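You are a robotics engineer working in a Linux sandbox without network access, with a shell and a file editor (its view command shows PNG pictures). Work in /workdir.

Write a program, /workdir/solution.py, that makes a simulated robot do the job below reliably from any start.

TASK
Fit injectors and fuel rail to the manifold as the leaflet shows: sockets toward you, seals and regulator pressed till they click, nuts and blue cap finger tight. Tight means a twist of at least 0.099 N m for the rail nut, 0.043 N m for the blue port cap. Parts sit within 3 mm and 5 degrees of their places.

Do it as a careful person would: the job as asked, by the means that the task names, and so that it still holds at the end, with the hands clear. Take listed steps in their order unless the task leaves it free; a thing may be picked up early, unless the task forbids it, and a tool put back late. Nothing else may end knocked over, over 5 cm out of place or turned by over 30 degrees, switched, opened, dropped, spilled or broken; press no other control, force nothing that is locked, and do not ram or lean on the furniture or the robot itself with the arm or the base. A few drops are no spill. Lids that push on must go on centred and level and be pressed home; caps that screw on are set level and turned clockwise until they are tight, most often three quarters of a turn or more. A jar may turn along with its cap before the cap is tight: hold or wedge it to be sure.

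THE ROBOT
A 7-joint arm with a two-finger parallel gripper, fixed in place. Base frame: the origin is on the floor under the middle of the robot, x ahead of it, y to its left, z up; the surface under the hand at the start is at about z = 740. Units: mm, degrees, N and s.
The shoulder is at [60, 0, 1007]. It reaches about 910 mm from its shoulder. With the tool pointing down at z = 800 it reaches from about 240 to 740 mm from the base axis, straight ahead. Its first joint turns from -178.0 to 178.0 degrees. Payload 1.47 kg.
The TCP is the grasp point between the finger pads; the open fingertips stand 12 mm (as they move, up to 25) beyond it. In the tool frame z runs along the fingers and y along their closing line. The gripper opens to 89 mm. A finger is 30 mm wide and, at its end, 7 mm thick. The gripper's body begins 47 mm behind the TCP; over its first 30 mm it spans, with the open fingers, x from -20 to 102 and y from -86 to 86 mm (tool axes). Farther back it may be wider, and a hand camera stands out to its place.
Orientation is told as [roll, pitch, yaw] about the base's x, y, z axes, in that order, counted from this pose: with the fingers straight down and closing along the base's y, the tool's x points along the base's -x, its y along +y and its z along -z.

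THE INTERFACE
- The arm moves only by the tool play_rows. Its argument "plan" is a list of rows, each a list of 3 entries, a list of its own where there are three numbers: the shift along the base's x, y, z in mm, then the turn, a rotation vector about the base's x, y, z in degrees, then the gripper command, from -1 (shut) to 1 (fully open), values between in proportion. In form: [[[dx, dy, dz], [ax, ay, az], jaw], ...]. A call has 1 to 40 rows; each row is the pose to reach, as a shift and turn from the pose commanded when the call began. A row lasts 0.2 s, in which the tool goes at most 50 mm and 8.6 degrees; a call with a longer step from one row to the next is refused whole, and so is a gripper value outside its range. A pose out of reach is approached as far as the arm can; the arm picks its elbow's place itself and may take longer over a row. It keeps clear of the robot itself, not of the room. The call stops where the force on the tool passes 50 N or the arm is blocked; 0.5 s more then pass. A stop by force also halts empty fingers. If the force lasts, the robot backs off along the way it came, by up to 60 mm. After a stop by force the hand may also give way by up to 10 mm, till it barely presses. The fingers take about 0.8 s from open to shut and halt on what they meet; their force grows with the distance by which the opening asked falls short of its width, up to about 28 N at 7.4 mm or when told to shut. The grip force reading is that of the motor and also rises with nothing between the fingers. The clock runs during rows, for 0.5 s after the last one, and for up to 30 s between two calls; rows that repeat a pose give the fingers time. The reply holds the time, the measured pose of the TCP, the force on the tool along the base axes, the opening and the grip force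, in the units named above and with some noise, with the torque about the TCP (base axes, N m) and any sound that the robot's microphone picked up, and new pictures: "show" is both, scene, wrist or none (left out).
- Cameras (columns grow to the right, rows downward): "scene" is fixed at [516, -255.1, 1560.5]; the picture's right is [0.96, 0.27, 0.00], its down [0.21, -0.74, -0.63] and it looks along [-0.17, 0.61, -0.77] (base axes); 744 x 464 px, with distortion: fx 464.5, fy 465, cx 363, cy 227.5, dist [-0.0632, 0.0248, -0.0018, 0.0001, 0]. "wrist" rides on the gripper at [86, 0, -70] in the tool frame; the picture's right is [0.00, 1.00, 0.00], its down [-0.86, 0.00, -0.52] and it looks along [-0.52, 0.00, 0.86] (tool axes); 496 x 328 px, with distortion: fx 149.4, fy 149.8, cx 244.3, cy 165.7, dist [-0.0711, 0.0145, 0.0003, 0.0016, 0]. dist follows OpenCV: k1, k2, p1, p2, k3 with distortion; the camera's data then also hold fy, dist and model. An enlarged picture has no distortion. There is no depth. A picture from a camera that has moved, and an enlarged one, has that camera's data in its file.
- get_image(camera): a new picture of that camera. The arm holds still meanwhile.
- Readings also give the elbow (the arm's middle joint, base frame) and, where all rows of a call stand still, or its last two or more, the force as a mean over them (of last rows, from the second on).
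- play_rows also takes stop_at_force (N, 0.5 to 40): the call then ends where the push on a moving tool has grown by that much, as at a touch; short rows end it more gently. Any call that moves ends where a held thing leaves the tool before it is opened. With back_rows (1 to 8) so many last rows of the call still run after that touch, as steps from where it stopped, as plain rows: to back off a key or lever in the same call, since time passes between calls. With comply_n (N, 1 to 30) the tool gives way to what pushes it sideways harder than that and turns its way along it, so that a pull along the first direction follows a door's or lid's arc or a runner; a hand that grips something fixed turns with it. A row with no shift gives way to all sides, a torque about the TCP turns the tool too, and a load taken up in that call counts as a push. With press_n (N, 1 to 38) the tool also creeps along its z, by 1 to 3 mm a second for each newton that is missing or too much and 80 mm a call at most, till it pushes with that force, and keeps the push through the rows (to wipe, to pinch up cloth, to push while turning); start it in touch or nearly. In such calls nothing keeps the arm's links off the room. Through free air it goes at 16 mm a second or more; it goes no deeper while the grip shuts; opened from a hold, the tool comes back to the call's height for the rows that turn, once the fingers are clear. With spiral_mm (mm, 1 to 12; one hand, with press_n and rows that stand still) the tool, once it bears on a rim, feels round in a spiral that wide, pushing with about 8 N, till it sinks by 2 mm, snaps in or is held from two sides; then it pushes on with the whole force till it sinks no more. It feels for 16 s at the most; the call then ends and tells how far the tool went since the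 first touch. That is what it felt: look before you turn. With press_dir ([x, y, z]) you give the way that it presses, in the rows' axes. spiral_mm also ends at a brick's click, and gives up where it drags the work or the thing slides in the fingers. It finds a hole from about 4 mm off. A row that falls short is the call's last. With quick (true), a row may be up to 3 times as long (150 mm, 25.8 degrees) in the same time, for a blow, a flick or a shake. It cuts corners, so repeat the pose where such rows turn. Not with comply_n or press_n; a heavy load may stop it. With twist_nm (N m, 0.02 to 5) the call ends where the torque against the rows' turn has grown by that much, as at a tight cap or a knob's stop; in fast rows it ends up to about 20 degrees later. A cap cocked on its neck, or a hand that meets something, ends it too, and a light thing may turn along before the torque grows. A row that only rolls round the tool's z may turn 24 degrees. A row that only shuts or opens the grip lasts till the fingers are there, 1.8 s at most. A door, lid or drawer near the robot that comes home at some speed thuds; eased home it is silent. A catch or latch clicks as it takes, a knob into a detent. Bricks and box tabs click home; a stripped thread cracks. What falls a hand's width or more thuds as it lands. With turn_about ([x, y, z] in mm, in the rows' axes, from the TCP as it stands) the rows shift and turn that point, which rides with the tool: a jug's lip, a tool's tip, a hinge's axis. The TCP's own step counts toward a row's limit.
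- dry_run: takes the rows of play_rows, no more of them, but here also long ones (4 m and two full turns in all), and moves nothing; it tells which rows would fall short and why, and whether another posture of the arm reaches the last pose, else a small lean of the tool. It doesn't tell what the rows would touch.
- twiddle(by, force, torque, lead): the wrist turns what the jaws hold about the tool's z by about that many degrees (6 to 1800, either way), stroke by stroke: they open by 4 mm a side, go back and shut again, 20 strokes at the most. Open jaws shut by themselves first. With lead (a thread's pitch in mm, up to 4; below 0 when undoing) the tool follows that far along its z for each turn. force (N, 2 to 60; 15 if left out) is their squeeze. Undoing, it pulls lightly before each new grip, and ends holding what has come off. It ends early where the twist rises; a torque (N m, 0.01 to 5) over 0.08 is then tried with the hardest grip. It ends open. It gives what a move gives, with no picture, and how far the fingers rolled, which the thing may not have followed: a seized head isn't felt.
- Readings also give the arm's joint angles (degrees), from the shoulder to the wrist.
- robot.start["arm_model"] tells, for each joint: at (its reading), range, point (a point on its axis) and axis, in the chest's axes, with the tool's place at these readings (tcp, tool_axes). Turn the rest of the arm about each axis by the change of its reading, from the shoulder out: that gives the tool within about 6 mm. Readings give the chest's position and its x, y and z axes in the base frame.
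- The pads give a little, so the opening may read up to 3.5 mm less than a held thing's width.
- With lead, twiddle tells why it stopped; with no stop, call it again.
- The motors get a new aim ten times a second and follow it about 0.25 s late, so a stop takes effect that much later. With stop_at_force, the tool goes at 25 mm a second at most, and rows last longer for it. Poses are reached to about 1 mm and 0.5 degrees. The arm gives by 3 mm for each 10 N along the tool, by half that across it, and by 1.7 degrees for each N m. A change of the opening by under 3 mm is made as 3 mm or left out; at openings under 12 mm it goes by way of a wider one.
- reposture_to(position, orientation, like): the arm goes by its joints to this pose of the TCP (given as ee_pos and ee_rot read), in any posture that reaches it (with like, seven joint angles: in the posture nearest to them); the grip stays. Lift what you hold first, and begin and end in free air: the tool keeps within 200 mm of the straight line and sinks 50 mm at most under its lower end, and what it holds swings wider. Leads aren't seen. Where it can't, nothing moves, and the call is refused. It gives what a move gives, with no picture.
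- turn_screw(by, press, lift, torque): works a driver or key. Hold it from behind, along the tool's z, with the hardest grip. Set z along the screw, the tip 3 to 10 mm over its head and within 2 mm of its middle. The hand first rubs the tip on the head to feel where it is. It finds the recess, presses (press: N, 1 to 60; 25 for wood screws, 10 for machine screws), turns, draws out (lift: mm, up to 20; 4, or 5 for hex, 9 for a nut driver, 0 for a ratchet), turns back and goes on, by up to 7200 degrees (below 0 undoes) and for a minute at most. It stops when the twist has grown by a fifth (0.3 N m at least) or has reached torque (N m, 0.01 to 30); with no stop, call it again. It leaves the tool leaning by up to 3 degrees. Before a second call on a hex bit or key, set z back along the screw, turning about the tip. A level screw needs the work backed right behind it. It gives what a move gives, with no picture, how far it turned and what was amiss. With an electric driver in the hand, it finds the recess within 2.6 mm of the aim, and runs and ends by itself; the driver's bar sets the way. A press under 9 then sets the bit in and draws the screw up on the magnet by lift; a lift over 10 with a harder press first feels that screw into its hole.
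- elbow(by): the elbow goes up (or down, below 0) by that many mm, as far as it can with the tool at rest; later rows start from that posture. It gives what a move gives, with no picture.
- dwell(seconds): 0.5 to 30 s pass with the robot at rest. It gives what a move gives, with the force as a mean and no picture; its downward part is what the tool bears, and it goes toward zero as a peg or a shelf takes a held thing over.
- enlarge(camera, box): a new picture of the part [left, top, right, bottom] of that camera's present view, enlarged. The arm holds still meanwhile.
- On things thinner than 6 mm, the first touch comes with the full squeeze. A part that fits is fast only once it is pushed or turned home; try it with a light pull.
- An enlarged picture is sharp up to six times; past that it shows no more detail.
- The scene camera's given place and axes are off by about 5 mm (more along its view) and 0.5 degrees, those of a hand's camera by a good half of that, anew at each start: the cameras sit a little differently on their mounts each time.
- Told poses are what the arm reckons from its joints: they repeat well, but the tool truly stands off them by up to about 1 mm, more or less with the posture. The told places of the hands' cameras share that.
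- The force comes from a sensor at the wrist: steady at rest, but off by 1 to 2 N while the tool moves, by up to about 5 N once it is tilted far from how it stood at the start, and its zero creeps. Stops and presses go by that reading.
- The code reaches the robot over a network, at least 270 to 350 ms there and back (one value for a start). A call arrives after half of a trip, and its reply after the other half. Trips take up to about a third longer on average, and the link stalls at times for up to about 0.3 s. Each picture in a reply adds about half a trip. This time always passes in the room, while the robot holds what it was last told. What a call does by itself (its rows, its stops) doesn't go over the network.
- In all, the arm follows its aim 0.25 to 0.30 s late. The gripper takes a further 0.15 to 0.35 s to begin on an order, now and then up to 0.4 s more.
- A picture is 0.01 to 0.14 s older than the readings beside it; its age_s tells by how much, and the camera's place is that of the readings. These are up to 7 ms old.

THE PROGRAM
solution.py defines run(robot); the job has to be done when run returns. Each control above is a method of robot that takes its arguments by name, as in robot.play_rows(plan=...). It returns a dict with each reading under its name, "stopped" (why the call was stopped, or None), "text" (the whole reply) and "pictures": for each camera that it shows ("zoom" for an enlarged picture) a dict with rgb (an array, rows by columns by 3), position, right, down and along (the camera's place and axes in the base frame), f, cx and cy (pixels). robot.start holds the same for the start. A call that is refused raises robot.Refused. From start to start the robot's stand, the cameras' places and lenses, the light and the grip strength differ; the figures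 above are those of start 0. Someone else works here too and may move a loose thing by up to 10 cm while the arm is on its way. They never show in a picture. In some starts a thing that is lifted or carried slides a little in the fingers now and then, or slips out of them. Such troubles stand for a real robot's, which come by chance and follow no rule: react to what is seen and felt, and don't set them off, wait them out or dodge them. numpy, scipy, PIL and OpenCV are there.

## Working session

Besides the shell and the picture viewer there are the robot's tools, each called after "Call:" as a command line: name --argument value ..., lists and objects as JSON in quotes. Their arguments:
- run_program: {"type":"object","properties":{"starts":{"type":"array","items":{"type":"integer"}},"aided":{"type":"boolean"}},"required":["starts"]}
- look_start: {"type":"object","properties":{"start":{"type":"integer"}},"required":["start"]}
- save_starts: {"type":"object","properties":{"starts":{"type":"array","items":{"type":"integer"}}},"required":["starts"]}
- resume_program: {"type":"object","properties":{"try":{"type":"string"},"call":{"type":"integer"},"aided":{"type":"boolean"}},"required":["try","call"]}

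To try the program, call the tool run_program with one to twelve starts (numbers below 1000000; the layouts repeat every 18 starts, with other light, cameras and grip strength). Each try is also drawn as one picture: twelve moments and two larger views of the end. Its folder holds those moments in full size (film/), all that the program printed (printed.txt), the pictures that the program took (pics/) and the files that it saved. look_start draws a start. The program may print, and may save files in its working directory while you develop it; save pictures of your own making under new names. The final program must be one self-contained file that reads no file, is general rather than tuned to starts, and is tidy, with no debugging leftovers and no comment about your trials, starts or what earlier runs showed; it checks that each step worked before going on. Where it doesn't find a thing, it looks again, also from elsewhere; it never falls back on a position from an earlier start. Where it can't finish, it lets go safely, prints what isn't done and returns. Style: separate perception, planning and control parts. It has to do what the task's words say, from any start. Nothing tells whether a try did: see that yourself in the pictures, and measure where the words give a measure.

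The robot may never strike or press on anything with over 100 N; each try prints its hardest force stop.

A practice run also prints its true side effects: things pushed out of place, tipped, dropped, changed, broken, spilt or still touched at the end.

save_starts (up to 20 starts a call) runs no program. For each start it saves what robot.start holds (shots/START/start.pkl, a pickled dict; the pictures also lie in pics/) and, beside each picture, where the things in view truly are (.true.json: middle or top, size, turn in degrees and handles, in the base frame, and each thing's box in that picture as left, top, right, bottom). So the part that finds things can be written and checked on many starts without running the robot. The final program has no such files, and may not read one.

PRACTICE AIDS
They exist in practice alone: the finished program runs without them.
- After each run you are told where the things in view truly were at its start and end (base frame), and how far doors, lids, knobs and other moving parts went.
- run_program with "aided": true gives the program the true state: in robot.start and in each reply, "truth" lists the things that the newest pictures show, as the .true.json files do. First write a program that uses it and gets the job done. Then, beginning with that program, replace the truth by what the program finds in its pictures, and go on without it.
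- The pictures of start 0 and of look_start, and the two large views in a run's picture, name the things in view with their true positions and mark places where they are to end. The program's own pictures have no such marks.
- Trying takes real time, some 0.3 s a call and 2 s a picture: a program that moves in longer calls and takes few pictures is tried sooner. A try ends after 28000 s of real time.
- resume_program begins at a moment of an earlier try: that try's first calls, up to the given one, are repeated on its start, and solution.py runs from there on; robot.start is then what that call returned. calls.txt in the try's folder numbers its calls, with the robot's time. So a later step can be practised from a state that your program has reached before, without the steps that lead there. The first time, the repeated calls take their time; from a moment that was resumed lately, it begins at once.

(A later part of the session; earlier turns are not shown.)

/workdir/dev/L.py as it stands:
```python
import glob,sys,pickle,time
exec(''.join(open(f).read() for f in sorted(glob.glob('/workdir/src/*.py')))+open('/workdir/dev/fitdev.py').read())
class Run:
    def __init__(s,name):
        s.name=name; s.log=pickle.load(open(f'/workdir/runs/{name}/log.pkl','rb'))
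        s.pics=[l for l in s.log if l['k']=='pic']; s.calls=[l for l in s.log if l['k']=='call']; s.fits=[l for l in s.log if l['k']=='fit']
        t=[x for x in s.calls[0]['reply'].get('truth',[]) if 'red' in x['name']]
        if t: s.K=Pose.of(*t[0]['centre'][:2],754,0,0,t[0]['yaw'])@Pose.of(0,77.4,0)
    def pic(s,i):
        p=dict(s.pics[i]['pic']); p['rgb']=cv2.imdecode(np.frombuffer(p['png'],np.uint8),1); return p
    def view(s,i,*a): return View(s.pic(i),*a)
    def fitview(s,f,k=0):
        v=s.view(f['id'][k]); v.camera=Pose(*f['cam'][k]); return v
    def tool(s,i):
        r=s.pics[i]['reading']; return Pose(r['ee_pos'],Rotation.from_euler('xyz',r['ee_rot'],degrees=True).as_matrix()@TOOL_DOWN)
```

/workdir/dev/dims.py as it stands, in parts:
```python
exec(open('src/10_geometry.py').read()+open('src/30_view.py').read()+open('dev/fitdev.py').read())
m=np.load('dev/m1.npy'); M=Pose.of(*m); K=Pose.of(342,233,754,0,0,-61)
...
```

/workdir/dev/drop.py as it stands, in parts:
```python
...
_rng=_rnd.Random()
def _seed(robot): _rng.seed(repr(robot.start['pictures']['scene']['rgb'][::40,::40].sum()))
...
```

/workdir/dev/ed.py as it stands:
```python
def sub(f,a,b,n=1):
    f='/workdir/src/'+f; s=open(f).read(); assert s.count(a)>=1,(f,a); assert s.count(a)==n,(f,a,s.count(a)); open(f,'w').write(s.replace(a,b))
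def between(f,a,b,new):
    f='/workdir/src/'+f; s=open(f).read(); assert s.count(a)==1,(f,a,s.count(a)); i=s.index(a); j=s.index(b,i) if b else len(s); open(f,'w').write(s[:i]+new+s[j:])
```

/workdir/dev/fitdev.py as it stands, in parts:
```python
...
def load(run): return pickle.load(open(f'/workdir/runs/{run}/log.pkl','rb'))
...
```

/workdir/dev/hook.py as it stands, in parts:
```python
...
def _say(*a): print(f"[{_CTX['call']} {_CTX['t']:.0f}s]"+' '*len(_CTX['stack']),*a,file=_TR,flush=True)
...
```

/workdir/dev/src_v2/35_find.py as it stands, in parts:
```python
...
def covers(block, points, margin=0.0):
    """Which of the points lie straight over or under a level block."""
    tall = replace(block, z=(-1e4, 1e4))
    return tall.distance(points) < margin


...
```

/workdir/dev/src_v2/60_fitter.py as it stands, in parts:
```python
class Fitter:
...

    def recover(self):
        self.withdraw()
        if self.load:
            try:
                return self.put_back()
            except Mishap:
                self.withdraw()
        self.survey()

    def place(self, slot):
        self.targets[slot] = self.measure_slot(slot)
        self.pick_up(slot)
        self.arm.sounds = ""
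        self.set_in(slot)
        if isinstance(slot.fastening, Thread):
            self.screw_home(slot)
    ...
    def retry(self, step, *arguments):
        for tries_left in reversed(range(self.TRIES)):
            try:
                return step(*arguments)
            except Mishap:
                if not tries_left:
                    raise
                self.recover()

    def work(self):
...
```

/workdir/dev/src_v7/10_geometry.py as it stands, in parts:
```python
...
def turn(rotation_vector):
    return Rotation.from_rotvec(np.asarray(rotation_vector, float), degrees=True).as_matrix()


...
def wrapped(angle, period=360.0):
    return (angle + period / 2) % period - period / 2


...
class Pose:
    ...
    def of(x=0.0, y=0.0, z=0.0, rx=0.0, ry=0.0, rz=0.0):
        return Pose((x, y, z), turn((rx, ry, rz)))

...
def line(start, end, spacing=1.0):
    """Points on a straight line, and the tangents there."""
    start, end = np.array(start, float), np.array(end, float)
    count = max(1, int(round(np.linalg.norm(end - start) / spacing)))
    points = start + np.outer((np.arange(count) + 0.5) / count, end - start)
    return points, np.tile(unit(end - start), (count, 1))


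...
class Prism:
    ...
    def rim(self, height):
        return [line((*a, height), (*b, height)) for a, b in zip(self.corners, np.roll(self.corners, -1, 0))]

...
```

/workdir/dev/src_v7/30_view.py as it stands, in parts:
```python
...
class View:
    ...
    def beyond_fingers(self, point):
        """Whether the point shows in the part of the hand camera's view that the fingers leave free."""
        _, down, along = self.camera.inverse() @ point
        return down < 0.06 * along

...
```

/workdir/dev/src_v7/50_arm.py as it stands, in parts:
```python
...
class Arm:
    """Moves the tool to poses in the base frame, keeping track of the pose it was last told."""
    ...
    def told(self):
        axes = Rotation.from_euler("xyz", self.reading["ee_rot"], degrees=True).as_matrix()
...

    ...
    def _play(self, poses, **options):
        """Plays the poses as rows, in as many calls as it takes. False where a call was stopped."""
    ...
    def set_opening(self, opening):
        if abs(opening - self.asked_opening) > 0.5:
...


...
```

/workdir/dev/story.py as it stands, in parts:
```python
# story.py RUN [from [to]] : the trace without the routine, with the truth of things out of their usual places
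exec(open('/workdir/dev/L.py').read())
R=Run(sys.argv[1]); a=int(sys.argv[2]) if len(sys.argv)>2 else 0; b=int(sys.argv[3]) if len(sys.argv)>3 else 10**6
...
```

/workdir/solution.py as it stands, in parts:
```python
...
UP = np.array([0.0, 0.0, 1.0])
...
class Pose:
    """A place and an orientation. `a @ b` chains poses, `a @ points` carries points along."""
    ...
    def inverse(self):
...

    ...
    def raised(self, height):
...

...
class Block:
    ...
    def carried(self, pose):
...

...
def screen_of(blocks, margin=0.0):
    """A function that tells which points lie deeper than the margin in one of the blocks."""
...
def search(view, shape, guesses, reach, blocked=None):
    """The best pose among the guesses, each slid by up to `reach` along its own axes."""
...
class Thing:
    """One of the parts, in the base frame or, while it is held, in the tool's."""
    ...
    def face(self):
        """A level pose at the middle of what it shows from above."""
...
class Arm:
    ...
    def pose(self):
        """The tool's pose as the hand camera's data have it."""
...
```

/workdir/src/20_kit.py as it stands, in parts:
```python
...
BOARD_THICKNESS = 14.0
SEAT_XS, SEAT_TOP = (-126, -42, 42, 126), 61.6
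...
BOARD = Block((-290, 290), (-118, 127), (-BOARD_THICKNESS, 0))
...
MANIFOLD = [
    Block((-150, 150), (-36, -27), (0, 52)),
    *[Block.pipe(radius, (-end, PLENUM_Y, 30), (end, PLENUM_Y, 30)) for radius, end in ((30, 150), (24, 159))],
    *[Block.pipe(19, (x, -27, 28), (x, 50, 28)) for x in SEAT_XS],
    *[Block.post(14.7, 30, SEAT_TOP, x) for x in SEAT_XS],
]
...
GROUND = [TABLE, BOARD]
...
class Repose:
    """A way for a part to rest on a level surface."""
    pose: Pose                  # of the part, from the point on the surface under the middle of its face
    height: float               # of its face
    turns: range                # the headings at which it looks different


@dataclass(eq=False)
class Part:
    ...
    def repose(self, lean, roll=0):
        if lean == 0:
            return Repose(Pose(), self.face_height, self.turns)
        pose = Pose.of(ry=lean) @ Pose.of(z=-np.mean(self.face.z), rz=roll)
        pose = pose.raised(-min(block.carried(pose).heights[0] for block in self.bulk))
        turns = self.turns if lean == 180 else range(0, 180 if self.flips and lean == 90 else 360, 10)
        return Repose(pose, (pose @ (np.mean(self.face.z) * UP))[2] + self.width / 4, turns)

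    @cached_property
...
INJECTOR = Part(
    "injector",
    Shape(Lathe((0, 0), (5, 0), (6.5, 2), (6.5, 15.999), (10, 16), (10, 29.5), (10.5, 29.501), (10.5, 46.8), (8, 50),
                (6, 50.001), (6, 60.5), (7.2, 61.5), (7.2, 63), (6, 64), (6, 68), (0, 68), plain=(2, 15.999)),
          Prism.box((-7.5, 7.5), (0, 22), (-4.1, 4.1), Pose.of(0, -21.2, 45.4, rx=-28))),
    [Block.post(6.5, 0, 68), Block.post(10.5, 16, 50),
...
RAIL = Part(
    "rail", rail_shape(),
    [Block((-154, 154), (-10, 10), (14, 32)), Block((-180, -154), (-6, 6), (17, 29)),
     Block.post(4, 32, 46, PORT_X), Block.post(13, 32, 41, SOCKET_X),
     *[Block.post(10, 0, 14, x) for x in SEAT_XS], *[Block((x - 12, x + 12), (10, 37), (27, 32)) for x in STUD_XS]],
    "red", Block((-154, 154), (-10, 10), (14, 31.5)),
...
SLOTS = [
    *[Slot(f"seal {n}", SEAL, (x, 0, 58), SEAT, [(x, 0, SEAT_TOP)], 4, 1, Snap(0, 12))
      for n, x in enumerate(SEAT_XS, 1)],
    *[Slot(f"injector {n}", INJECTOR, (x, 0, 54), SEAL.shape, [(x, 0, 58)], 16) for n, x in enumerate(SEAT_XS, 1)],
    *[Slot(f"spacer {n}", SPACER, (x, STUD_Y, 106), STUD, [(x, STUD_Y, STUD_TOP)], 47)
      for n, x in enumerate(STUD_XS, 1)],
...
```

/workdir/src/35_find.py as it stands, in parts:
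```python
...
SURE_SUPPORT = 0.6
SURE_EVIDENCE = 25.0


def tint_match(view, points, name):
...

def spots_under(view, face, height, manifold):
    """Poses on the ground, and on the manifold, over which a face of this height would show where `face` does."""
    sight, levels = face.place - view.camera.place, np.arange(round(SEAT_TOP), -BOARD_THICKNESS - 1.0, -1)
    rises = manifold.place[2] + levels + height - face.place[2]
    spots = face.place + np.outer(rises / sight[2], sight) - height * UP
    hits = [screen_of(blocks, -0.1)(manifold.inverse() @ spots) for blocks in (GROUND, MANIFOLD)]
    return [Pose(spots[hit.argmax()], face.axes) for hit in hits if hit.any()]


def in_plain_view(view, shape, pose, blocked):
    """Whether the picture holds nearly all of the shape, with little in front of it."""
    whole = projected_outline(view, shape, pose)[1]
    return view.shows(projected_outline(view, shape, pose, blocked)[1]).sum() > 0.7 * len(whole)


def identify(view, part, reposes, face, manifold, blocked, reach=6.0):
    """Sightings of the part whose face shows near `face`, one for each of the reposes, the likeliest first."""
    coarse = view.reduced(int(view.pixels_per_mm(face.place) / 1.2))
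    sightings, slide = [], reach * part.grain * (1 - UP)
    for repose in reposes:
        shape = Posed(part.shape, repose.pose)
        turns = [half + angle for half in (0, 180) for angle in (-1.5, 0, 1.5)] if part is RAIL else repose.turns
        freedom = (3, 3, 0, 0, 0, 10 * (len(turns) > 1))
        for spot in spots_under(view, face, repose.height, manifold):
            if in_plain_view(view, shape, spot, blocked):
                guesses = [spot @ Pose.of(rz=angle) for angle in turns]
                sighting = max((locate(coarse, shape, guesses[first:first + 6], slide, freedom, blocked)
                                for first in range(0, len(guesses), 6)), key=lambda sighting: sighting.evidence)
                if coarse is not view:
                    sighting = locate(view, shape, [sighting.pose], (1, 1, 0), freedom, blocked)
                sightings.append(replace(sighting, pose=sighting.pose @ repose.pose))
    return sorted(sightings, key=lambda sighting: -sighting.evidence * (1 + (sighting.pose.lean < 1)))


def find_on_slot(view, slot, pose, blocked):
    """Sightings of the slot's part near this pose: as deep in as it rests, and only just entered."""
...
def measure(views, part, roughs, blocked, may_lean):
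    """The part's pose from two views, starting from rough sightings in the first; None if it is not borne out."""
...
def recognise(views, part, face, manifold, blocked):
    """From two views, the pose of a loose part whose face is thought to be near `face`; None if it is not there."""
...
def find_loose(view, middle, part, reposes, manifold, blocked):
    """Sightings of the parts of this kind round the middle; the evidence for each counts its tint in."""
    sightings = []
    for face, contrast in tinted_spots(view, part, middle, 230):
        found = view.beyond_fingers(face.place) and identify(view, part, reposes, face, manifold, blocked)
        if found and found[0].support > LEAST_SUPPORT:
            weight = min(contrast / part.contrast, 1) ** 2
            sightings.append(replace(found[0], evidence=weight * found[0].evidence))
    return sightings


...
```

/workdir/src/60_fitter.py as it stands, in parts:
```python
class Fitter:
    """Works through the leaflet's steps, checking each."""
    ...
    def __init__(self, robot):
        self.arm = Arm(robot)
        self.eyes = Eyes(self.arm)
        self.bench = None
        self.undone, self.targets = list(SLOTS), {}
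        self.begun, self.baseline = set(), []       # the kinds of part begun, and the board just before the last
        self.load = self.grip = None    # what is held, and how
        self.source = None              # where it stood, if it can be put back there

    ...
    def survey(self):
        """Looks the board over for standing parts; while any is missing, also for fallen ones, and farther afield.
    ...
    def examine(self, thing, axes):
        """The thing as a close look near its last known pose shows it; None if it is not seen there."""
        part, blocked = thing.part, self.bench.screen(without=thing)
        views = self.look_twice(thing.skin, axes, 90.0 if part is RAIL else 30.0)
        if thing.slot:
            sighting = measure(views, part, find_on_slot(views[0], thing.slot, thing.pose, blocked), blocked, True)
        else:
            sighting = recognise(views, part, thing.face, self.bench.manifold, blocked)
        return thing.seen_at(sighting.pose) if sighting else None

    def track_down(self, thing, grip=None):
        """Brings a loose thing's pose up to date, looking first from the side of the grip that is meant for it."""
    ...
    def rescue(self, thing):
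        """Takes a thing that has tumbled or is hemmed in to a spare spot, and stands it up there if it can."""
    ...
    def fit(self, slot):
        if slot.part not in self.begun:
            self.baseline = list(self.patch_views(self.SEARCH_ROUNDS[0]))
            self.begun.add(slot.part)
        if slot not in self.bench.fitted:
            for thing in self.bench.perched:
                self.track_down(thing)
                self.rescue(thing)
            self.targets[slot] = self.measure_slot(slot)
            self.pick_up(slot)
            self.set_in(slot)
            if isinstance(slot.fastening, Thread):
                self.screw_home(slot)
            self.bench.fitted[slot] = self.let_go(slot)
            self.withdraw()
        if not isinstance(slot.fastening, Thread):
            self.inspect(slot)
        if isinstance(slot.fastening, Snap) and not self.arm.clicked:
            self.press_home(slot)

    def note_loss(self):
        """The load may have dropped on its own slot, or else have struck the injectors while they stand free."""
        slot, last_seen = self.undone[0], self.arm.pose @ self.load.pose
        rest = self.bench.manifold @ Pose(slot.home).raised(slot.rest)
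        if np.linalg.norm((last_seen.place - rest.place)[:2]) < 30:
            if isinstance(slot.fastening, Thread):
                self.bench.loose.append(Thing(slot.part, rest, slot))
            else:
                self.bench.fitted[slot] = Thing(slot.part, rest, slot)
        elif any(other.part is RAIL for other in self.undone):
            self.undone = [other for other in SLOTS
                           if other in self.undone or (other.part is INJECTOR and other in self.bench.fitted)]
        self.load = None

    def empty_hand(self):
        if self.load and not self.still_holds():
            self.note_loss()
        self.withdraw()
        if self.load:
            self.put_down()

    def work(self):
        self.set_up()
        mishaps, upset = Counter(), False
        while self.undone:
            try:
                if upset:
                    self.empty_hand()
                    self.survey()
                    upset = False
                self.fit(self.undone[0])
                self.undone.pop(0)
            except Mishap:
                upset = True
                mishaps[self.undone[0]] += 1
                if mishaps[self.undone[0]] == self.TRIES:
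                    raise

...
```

```bash
cd /workdir; cat > /tmp/e.py <<'EOF'
exec(open('/workdir/dev/ed.py').read())
sub('20_kit.py','''    turns: range                # the headings at which it looks different
''','''    turns: range                # the headings at which it looks different
    rolls: bool = False         # whether it would roll off the manifold like this
''')
sub('20_kit.py','''        return Repose(pose, (pose @ (np.mean(self.face.z) * UP))[2] + self.width / 4, turns)
''','''        height = (pose @ (np.mean(self.face.z) * UP))[2] + self.width / 4
        return Repose(pose, height, turns, rolls=lean == 90 and not self.keyed)
''')
between('35_find.py','def spots_under(','def in_plain_view(','''def spots_under(view, face, repose, manifold):
    """Poses on the ground, and on the manifold, over which a part in this repose would show where `face` does."""
    sight, levels = face.place - view.camera.place, np.arange(round(SEAT_TOP), -BOARD_THICKNESS - 1.0, -1)
    rises = manifold.place[2] + levels + repose.height - face.place[2]
    spots = face.place + np.outer(rises / sight[2], sight) - repose.height * UP
    bases = [GROUND] if repose.rolls else [GROUND, MANIFOLD]
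    hits = [screen_of(blocks, -0.1)(manifold.inverse() @ spots) for blocks in bases]
    return [Pose(spots[hit.argmax()], face.axes) for hit in hits if hit.any()]


''')
sub('35_find.py','spots_under(view, face, repose.height, manifold)','spots_under(view, face, repose, manifold)')
sub('35_find.py','''        found = view.beyond_fingers(face.place) and identify(view, part, reposes, face, manifold, blocked)
''','''        searched = view.beyond_fingers(face.place) and BOARD.carried(manifold).covers(face.place, SEARCH_MARGIN)
        found = searched and identify(view, part, reposes, face, manifold, blocked)
''')
sub('35_find.py','''SURE_EVIDENCE = 25.0
''','''SURE_EVIDENCE = 25.0
SEARCH_MARGIN = 150.0       # how far beyond the board's edge parts are looked for
''') if 'SURE_EVIDENCE = 25.0' in open('/workdir/src/35_find.py').read() else sub('30_view.py','''SURE_EVIDENCE = 25.0
''','''SURE_EVIDENCE = 25.0
SEARCH_MARGIN = 150.0       # how far beyond the board's edge parts are looked for
''')
sub('60_fitter.py','''        if thing.slot:
            sighting = measure(views, part, find_on_slot(views[0], thing.slot, thing.pose, blocked), blocked, True)
        else:
            sighting = recognise(views, part, thing.face, self.bench.manifold, blocked)
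''','''        roughs = find_on_slot(views[0], thing.slot, thing.pose, blocked) if thing.slot else []
        sighting = (measure(views, part, roughs, blocked, may_lean=True)
                    or recognise(views, part, thing.face, self.bench.manifold, blocked))
''')
sub('60_fitter.py','''            for thing in self.bench.perched:
                self.track_down(thing)
                self.rescue(thing)
            self.targets''','''            self.targets''')
between('60_fitter.py','    def note_loss(self):','    def empty_hand(self):','''    def note_loss(self):
        """A load that was lost right over its slot may have dropped on it."""
        slot, last_seen = self.undone[0], self.arm.pose @ self.load.pose
        thing = Thing(slot.part, self.bench.manifold @ Pose(slot.home).raised(slot.rest), slot)
        if slot.part is self.load.part and np.linalg.norm((last_seen.place - thing.pose.place)[:2]) < 30:
            if isinstance(slot.fastening, Thread):
                self.bench.loose.append(thing)
            elif slot in self.targets:
                self.bench.fitted[slot] = thing
        self.load = None

''')
sub('60_fitter.py','''    def work(self):''','''    def recover(self):
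        """Empties the hand, looks round anew and takes off what sits badly.

        Till the rail is on them the injectors stand free and may have been struck, so they are checked again.
        """
        fitted = self.bench.fitted
        self.empty_hand()
        self.survey()
        for thing in self.bench.perched:
            self.track_down(thing)
            self.rescue(thing)
        if not any(slot.part is RAIL for slot in fitted):
            self.undone = [slot for slot in SLOTS if slot in self.undone or (slot.part is INJECTOR and slot in fitted)]

    def work(self):''')
sub('60_fitter.py','''                    self.empty_hand()
                    self.survey()
                    upset = False''','''                    self.recover()
                    upset = False''')
EOF
python /tmp/e.py && dev/build.sh && grep -n "SEARCH_MARGIN" solution.py; awk 'length>120{print FILENAME": "FNR}' src/*.py
python - <<'EOF'
exec(open('/workdir/dev/L.py').read())
R=Run('024_start28')
for c in R.calls:
    if c['name']=='twiddle': print(c['kw'],c['reply']['text'].replace('\n',' | ')[:520]);print()
EOF
```

```text
747:SEARCH_MARGIN = 150.0       # how far beyond the board's edge parts are looked for
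925:        searched = view.beyond_fingers(face.place) and BOARD.carried(manifold).covers(face.place, SEARCH_MARGIN)
src/10_geometry.py: 177
src/60_fitter.py: 57
{'by': 720, 'force': 15, 'torque': 0.15, 'lead': np.float64(1.25)} time: 910.1 | ee_pos: [493.4, 407.9, 929.3] | ee_rot: [0.2, 0.6, -136.3] | ft_force: [1.1, 0.7, 0.3] | mean force: [0.96, 0.73, 0.25] | torque: [-0.1, 0.16, 0.0] | grip_width: 21.2 | grip_force: 0.1 | joint angles: [29.4, 26.4, 17.4, 89.3, -8.6, 65.0, 5.0] | elbow: [205.0, 100.0, 1247.0] | chest position: [-0.2, 0.1, 1006.9] | chest axes: [[1.0, 0.0, 0.0], [0.0, 1.0, 0.0], [0.0, 0.0, 1.0]] | fingers rolled: 720.0 | strokes: 6

{'by': 720, 'force': 15, 'torque': 0.15, 'lead': np.float64(1.25)} time: 961.5 | ee_pos: [493.2, 408.3, 926.1] | ee_rot: [0.5, -0.4, -137.0] | ft_force: [1.2, 0.8, 0.1] | mean force: [1.15, 0.87, 0.07] | torque: [-0.11, 0.18, 0.01] | grip_width: 21.2 | grip_force: 0.0 | joint angles: [29.9, 27.4, 17.2, 88.1, -9.0, 66.2, 6.0] | elbow: [208.0, 102.9, 1244.0] | chest position: [-0.2, 0.1, 1006.9] | chest axes: [[1.0, 0.0, 0.0], [0.0, 1.0, 0.0], [0.0, 0.0, 1.0]] | fingers rolled: 720.0 | strokes: 6

{'by': 720, 'force': 15, 'torque': 0.15, 'lead': np.float64(1.25)} time: 1013.4 | ee_pos: [493.5, 408.1, 923.1] | ee_rot: [-0.2, 0.2, -136.8] | ft_force: [1.0, 1.0, -0.1] | mean force: [1.03, 0.94, -0.12] | torque: [-0.15, 0.15, 0.01] | grip_width: 21.2 | grip_force: 0.0 | joint angles: [29.5, 27.1, 17.2, 89.3, -8.4, 64.8, 5.3] | elbow: [207.1, 101.0, 1245.1] | chest position: [-0.2, 0.1, 1006.9] | chest axes: [[1.0, 0.0, 0.0], [0.0, 1.0, 0.0], [0.0, 0.0, 1.0]] | fingers rolled: 720.0 | strokes: 6

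{'by': 720, 'force': 15, 'torque': 0.15, 'lead': np.float64(1.25)} time: 1027.0 | ee_pos: [493.2, 408.0, 924.0] | ee_rot: [0.1, -0.3, -142.6] | ft_force: [1.2, 0.8, 0.1] | mean force: [1.14, 0.73, -0.02] | torque: [-0.1, 0.19, 0.0] | grip_width: 21.2 | grip_force: 0.1 | joint angles: [30.4, 27.2, 16.2, 88.6, -8.1, 65.6, 10.9] | elbow: [206.9, 103.0, 1245.0] | chest position: [-0.2, 0.1, 1006.9] | chest axes: [[1.0, 0.0, 0.0], [0.0, 1.0, 0.0], [0.0, 0.0, 1.0]] | fingers rolled: 1.0 | strokes: 2 | stopped: the twist at the wrist rose to the torque asked for

{'by': 720, 'force': 15, 'torque': 0.15, 'lead': np.float64(1.25)} time: 1188.7 | ee_pos: [574.4, 260.8, 928.0] | ee_rot: [-0.2, -0.2, -166.4] | ft_force: [1.2, 0.9, 0.2] | mean force: [1.16, 1.02, 0.17] | torque: [-0.13, 0.18, 0.0] | grip_width: 21.2 | grip_force: 0.0 | joint angles: [18.8, 22.7, 9.6, 93.9, -3.8, 63.9, 15.8] | elbow: [209.1, 59.9, 1257.0] | chest position: [-0.2, 0.1, 1006.9] | chest axes: [[1.0, 0.0, 0.0], [0.0, 1.0, 0.0], [0.0, 0.0, 1.0]] | fingers rolled: 720.0 | strokes: 6

{'by': 720, 'force': 15, 'torque': 0.15, 'lead': np.float64(1.25)} time: 1240.6 | ee_pos: [574.1, 260.9, 927.1] | ee_rot: [0.6, -0.4, -166.5] | ft_force: [1.2, 0.8, 0.0] | mean force: [1.22, 0.83, 0.01] | torque: [-0.12, 0.18, 0.01] | grip_width: 21.2 | grip_force: 0.1 | joint angles: [19.2, 22.9, 9.4, 93.6, -4.6, 64.3, 16.5] | elbow: [210.1, 61.0, 1257.1] | chest position: [-0.2, 0.1, 1006.9] | chest axes: [[1.0, 0.0, 0.0], [0.0, 1.0, 0.0], [0.0, 0.0, 1.0]] | fingers rolled: 720.0 | strokes: 6

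{'by': 720, 'force': 15, 'torque': 0.15, 'lead': np.float64(1.25)} time: 1292.5 | ee_pos: [574.6, 260.9, 923.7] | ee_rot: [0.3, -0.8, -166.9] | ft_force: [1.3, 0.4, 0.1] | mean force: [1.3, 0.44, 0.01] | torque: [-0.06, 0.2, 0.0] | grip_width: 21.2 | grip_force: 0.0 | joint angles: [19.1, 23.4, 9.4, 93.4, -4.2, 64.3, 16.6] | elbow: [211.9, 62.0, 1255.0] | chest position: [-0.2, 0.1, 1006.9] | chest axes: [[1.0, 0.0, 0.0], [0.0, 1.0, 0.0], [0.0, 0.0, 1.0]] | fingers rolled: 720.0 | strokes: 6

{'by': 720, 'force': 15, 'torque': 0.15, 'lead': np.float64(1.25)} time: 1305.9 | ee_pos: [574.5, 260.7, 923.7] | ee_rot: [-0.1, -0.5, -172.5] | ft_force: [1.5, 0.6, 0.1] | mean force: [1.41, 0.59, -0.02] | torque: [-0.08, 0.23, -0.01] | grip_width: 21.2 | grip_force: 0.0 | joint angles: [19.5, 23.1, 8.7, 94.0, -3.5, 63.7, 21.6] | elbow: [210.9, 62.0, 1256.1] | chest position: [-0.2, 0.1, 1006.9] | chest axes: [[1.0, 0.0, 0.0], [0.0, 1.0, 0.0], [0.0, 0.0, 1.0]] | fingers rolled: 2.0 | strokes: 2 | stopped: the twist at the wrist rose to the torque asked for

{'by': 720, 'force': 15, 'torque': 0.065, 'lead': np.float64(1.0)} time: 1471.7 | ee_pos: [445.4, 440.7, 931.0] | ee_rot: [-0.3, -0.9, -137.2] | ft_force: [1.5, 0.5, 0.5] | mean force: [1.43, 0.53, 0.34] | torque: [-0.07, 0.22, -0.01] | grip_width: 24.0 | grip_force: 0.1 | joint angles: [33.2, 25.7, 19.2, 90.1, -8.6, 66.6, 11.4] | elbow: [193.9, 107.8, 1250.1] | chest position: [-0.2, 0.1, 1006.9] | chest axes: [[1.0, 0.0, 0.0], [0.0, 1.0, 0.0], [0.0, 0.0, 1.0]] | fingers rolled: 720.0 | strokes: 6

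{'by': 720, 'force': 15, 'torque': 0.065, 'lead': np.float64(1.0)} time: 1508.9 | ee_pos: [445.4, 440.5, 930.5] | ee_rot: [0.1, -0.4, -137.4] | ft_force: [1.6, 0.5, 0.3] | mean force: [1.57, 0.55, 0.3] | torque: [-0.07, 0.23, -0.02] | grip_width: 24.0 | grip_force: 0.1 | joint angles: [33.4, 25.3, 19.0, 90.8, -8.9, 65.8, 11.9] | elbow: [192.8, 108.1, 1250.8] | chest position: [-0.2, 0.1, 1006.9] | chest axes: [[1.0, 0.0, 0.0], [0.0, 1.0, 0.0], [0.0, 0.0, 1.0]] | fingers rolled: 333.0 | strokes: 5 | stopped: the twist at the wrist rose to the torque asked for
```

```bash
cd /workdir; python -m py_compile solution.py && echo ok; grep -n "def recover" solution.py; awk 'length>120{print FILENAME": "FNR": "$0}' src/*.py; ls runs/024_start28; cat runs/024_start28/printed.txt; tail -5 runs/024_start28/calls.txt | cut -c1-250
python - <<'EOF'
exec(open('/workdir/dev/L.py').read())
import os
for name in sorted(os.listdir('/workdir/runs')):
    if name[:3] in ('024','028'):
        R=Run(name)
        out=[]
        for c in R.calls:
            if c['name']=='twiddle':
                t=c['reply']['text']; r=re.search(r'fingers rolled: (-?[\d.]+)',t)[1]; s=re.search(r'strokes: (\d+)',t)[1]
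                out.append(f"{r}/{s}"+('T' if 'rose to' in t else '')+('!' if 'heard' in t else ''))
        print(name,' '.join(out))
EOF
```

```text
ok
1855:    def recover(self):
src/10_geometry.py: 177:         curves = self.rim(self.foot) + self.rim(self.top) + [line((*a, self.foot), (*a, self.top)) for a in self.corners]
src/60_fitter.py: 57:         """Views to find the kit in: the scene camera's, then both cameras' with the arm at one bearing after another."""
calls.txt
film
film.png
log.pkl
pics
printed.txt
solution.py
trace.txt
All is fitted.
506 1508.9 s twiddle
507 1510.6 s play_rows
508 1512.1 s play_rows
509 1513.5 s play_rows
510 1516.5 s play_rows
024_start28 720.0/6 720.0/6 720.0/6 1.0/2T 720.0/6 720.0/6 720.0/6 2.0/2T 720.0/6 333.0/5T
024_start29 720.0/6 720.0/6 720.0/6 1.0/2T 720.0/6 720.0/6 720.0/6 1.0/2T 720.0/6 339.0/5T
024_start30 
024_start31 720.0/6 720.0/6 720.0/5 2.0/2T 720.0/6 720.0/6 720.0/6 2.0/2T 720.0/6 334.0/5T
024_start32 720.0/6 720.0/6 720.0/6 2.0/2T 720.0/6 720.0/6 720.0/6 2.0/2T 720.0/6 334.0/5T
024_start33 720.0/6 720.0/6 720.0/6 1.0/2T 720.0/6 720.0/6 720.0/6 1.0/2T 720.0/6 339.0/5T
024_start34 720.0/6 720.0/6 720.0/6 1.0/2T 720.0/6 720.0/6 720.0/6 1.0/2T 720.0/6 332.0/5T
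024_start35 720.0/6 720.0/6 720.0/6 2.0/2T 720.0/6 720.0/6 720.0/6 2.0/2T 720.0/6 351.0/4T
028_start52 
028_start53 720.0/6 720.0/6 720.0/6 1.0/2T 720.0/6 720.0/6 720.0/6 1.0/2T 720.0/6 356.0/5T
028_start54 
028_start55 720.0/6 720.0/6 720.0/6 1.0/2T 720.0/6 720.0/6 720.0/6 1.0/2T 720.0/6 333.0/5T
028_start56 720.0/6 720.0/6 720.0/6 1.0/2T 720.0/6 720.0/6 720.0/6 1.0/2T 720.0/6 333.0/5T
028_start57 720.0/6 720.0/6 720.0/6 1.0/2T
028_start58 
028_start59 720.0/6 720.0/6 720.0/6 1.0/2T 720.0/5 720.0/5 720.0/5 2.0/2T 720.0/6 333.0/5T
```

```bash
cd /workdir; cat > /tmp/e.py <<'EOF'
exec(open('/workdir/dev/ed.py').read())
sub('10_geometry.py','''        curves = self.rim(self.foot) + self.rim(self.top) + [line((*a, self.foot), (*a, self.top)) for a in self.corners]
''','''        uprights = [line((*corner, self.foot), (*corner, self.top)) for corner in self.corners]
        curves = self.rim(self.foot) + self.rim(self.top) + uprights
''')
sub('60_fitter.py','''"""Views to find the kit in: the scene camera's, then both cameras' with the arm at one bearing after another."""''','''"""Views to find the kit in: the scene camera's, then both cameras' with the arm at one bearing or another."""''')
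EOF
python /tmp/e.py
cat > dev/x9.py <<'EOF'

# DEV: rehearsal of rare recoveries, and a torque probe
_SC={}
def _scenario():
    r=_rng.random
    if r()<.3: _SC['hover',f'seal {_rng.randint(1,4)}']=1
    u=r()
    if u<.3: _SC['turn',f'injector {_rng.randint(1,4)}']=1
    elif u<.6:
        n=_rng.randint(1,4); _SC['turn',f'injector {n}']=1; _SC['blind',f'injector {n}']=1; _SC['drop','spacer 2']=1
    if r()<.2: _SC['hover','rail']=1
    if r()<.4: _SC['undo',f'nut {_rng.randint(1,2)}']=1
    elif r()<.4: _SC['hover',f'nut {_rng.randint(1,2)}']=1
    if r()<.25: _SC['hover','regulator']=1
    if r()<.4: _SC['undo','blue cap']=1
    elif r()<.4: _SC['hover','blue cap']=1
    _say('SCENARIO',list(_SC))
def _due(kind,slot): return _SC.pop((kind,slot.name),0)
Fitter.drop_chance=lambda self:'set_in' in _CTX['stack'] and _due('drop',self.undone[0])
_set_in9=Fitter.set_in
def _set_in(self,slot):
    keep=self.targets[slot]
    if _due('turn',slot): self.targets[slot]=keep@Pose.of(rz=_rng.choice((-11,11))); _say('TURNED',slot.name)
    try: _set_in9(self,slot)
    finally: self.targets[slot]=keep
Fitter.set_in=_set_in
_inspect9=Fitter.inspect
Fitter.inspect=lambda self,slot:None if _due('blind',slot) else _inspect9(self,slot)
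_holds9=Fitter.still_holds
def _holds(self):
    if 'set_in' in _CTX['stack'] and _due('hover',self.undone[0]):
        w=self.arm.asked_opening; self.arm.set_opening(self.load.part.width+8); self.arm._play([self.arm.aim]*4); self.arm.set_opening(w)
        _say('DROPPED at hover',self.load.part.name)
    return _holds9(self)
Fitter.still_holds=_holds
_tw9=Arm.twiddle
def _tw(self,angle,thread):
    if angle>0 and _due('undo',_CTX['job'].undone[0]):
        r=_tw9(self,360,thread)[0],True; _say('FAKE TIGHT')
    else: r=_tw9(self,angle,thread)
    _say('twiddle',angle,r,self.opening,self.reading['grip_force'],self.reading['ee_pos'][2]); return r
Arm.twiddle=_tw
_screw9=Fitter.screw_home
def _screw(self,slot):
    _screw9(self,slot); arm=self.arm
    arm.set_opening(0); arm._play([arm.aim]*5); t0=arm.reading['torque'][2]; a0=arm.told.heading; out=[]
    for k in range(14):
        arm._play([Pose(arm.aim.place,turn(-0.6*UP)@arm.aim.axes)]*4)
        t=arm.reading['torque'][2]-t0; out.append(f'{wrapped(a0-arm.told.heading):.1f}:{t:.2f}')
        if abs(t)>1.25*slot.fastening.torque: break
    _say('PROBE',slot.name,f't0={t0}',' '.join(out))
Fitter.screw_home=_screw
_run9=run
def run(robot):
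    _seed(robot); _scenario(); _run9(robot)
EOF
dev/build.sh dev/drop.py dev/x9.py && rm -rf dev/src_v8 && cp -r src dev/src_v8; OMP_NUM_THREADS=1 timeout 550 python dev/t12.py 2>&1 | tail -12 | cut -c1-200
```

```text
0 [411. 271. 754.] -61: sea p0 h-180>60 g12/4; sea p0 h-180>120 g12/4; sea p0 h-180>60 g12/4; sea p0 h-180>120 g13/4; inj p0 h90>90 g15/5; inj p0 h90>90 g15/5; inj p0 h90>90 g15/5; inj p0 h90>90 g7/5;
1 [ 447. -134.  754.] -106: sea p0 h-180>60 g12/4; sea p0 h-180>120 g12/4; sea p0 h-180>60 g12/4; sea p0 h-180>120 g13/4; inj p0 h90>90 g15/5; inj p0 h90>90 g15/5; inj p0 h90>90 g15/5; inj p0 h90>90 g
2 [511. 271. 754.] -61: sea p0 h-180>60 g12/4; sea p0 h-180>120 g12/4; sea p0 h-180>60 g12/4; sea p0 h-180>120 g13/4; inj p0 h90>90 g15/5; inj p0 h90>90 g15/5; inj p0 h90>90 g15/5; inj p0 h90>90 g7/5;
3 [510. 321. 754.] -61: sea p0 h-180>60 g12/4; sea p0 h-180>120 g12/4; sea p0 h-180>60 g12/4; sea p4 h165>120 g16/4; inj p0 h90>90 g15/5; inj p0 h90>90 g15/5; inj p0 h90>90 g15/5; inj p8 h90>90 g18/7;
4 [461. 271. 754.] -61: sea p0 h-180>60 g12/4; sea p0 h-180>120 g12/4; sea p0 h-180>60 g12/4; sea p0 h-180>120 g13/4; inj p0 h90>90 g15/5; inj p0 h90>90 g15/5; inj p0 h90>90 g15/5; inj p0 h90>90 g7/5;
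5 [411. 371. 754.] -61: sea p0 h-180>60 g12/4; sea p0 h-180>135 g12/4; sea p0 h-180>60 g12/4; sea p0 h-180>120 g13/4; inj p0 h90>90 g15/5; inj p0 h90>90 g15/5; inj p0 h90>90 g15/5; inj p8 h90>90 g18/7
6 [511. 371. 754.] -61: sea p0 h-180>60 g12/4; sea p0 h-180>120 g12/4; sea p4 h-180>60 g12/4; sea p16 h150>105 g17/5; inj p0 h90>90 g15/5; inj p0 h90>90 g15/5; inj p8 h90>90 g15/7; inj p20 h90>90 g15/
```

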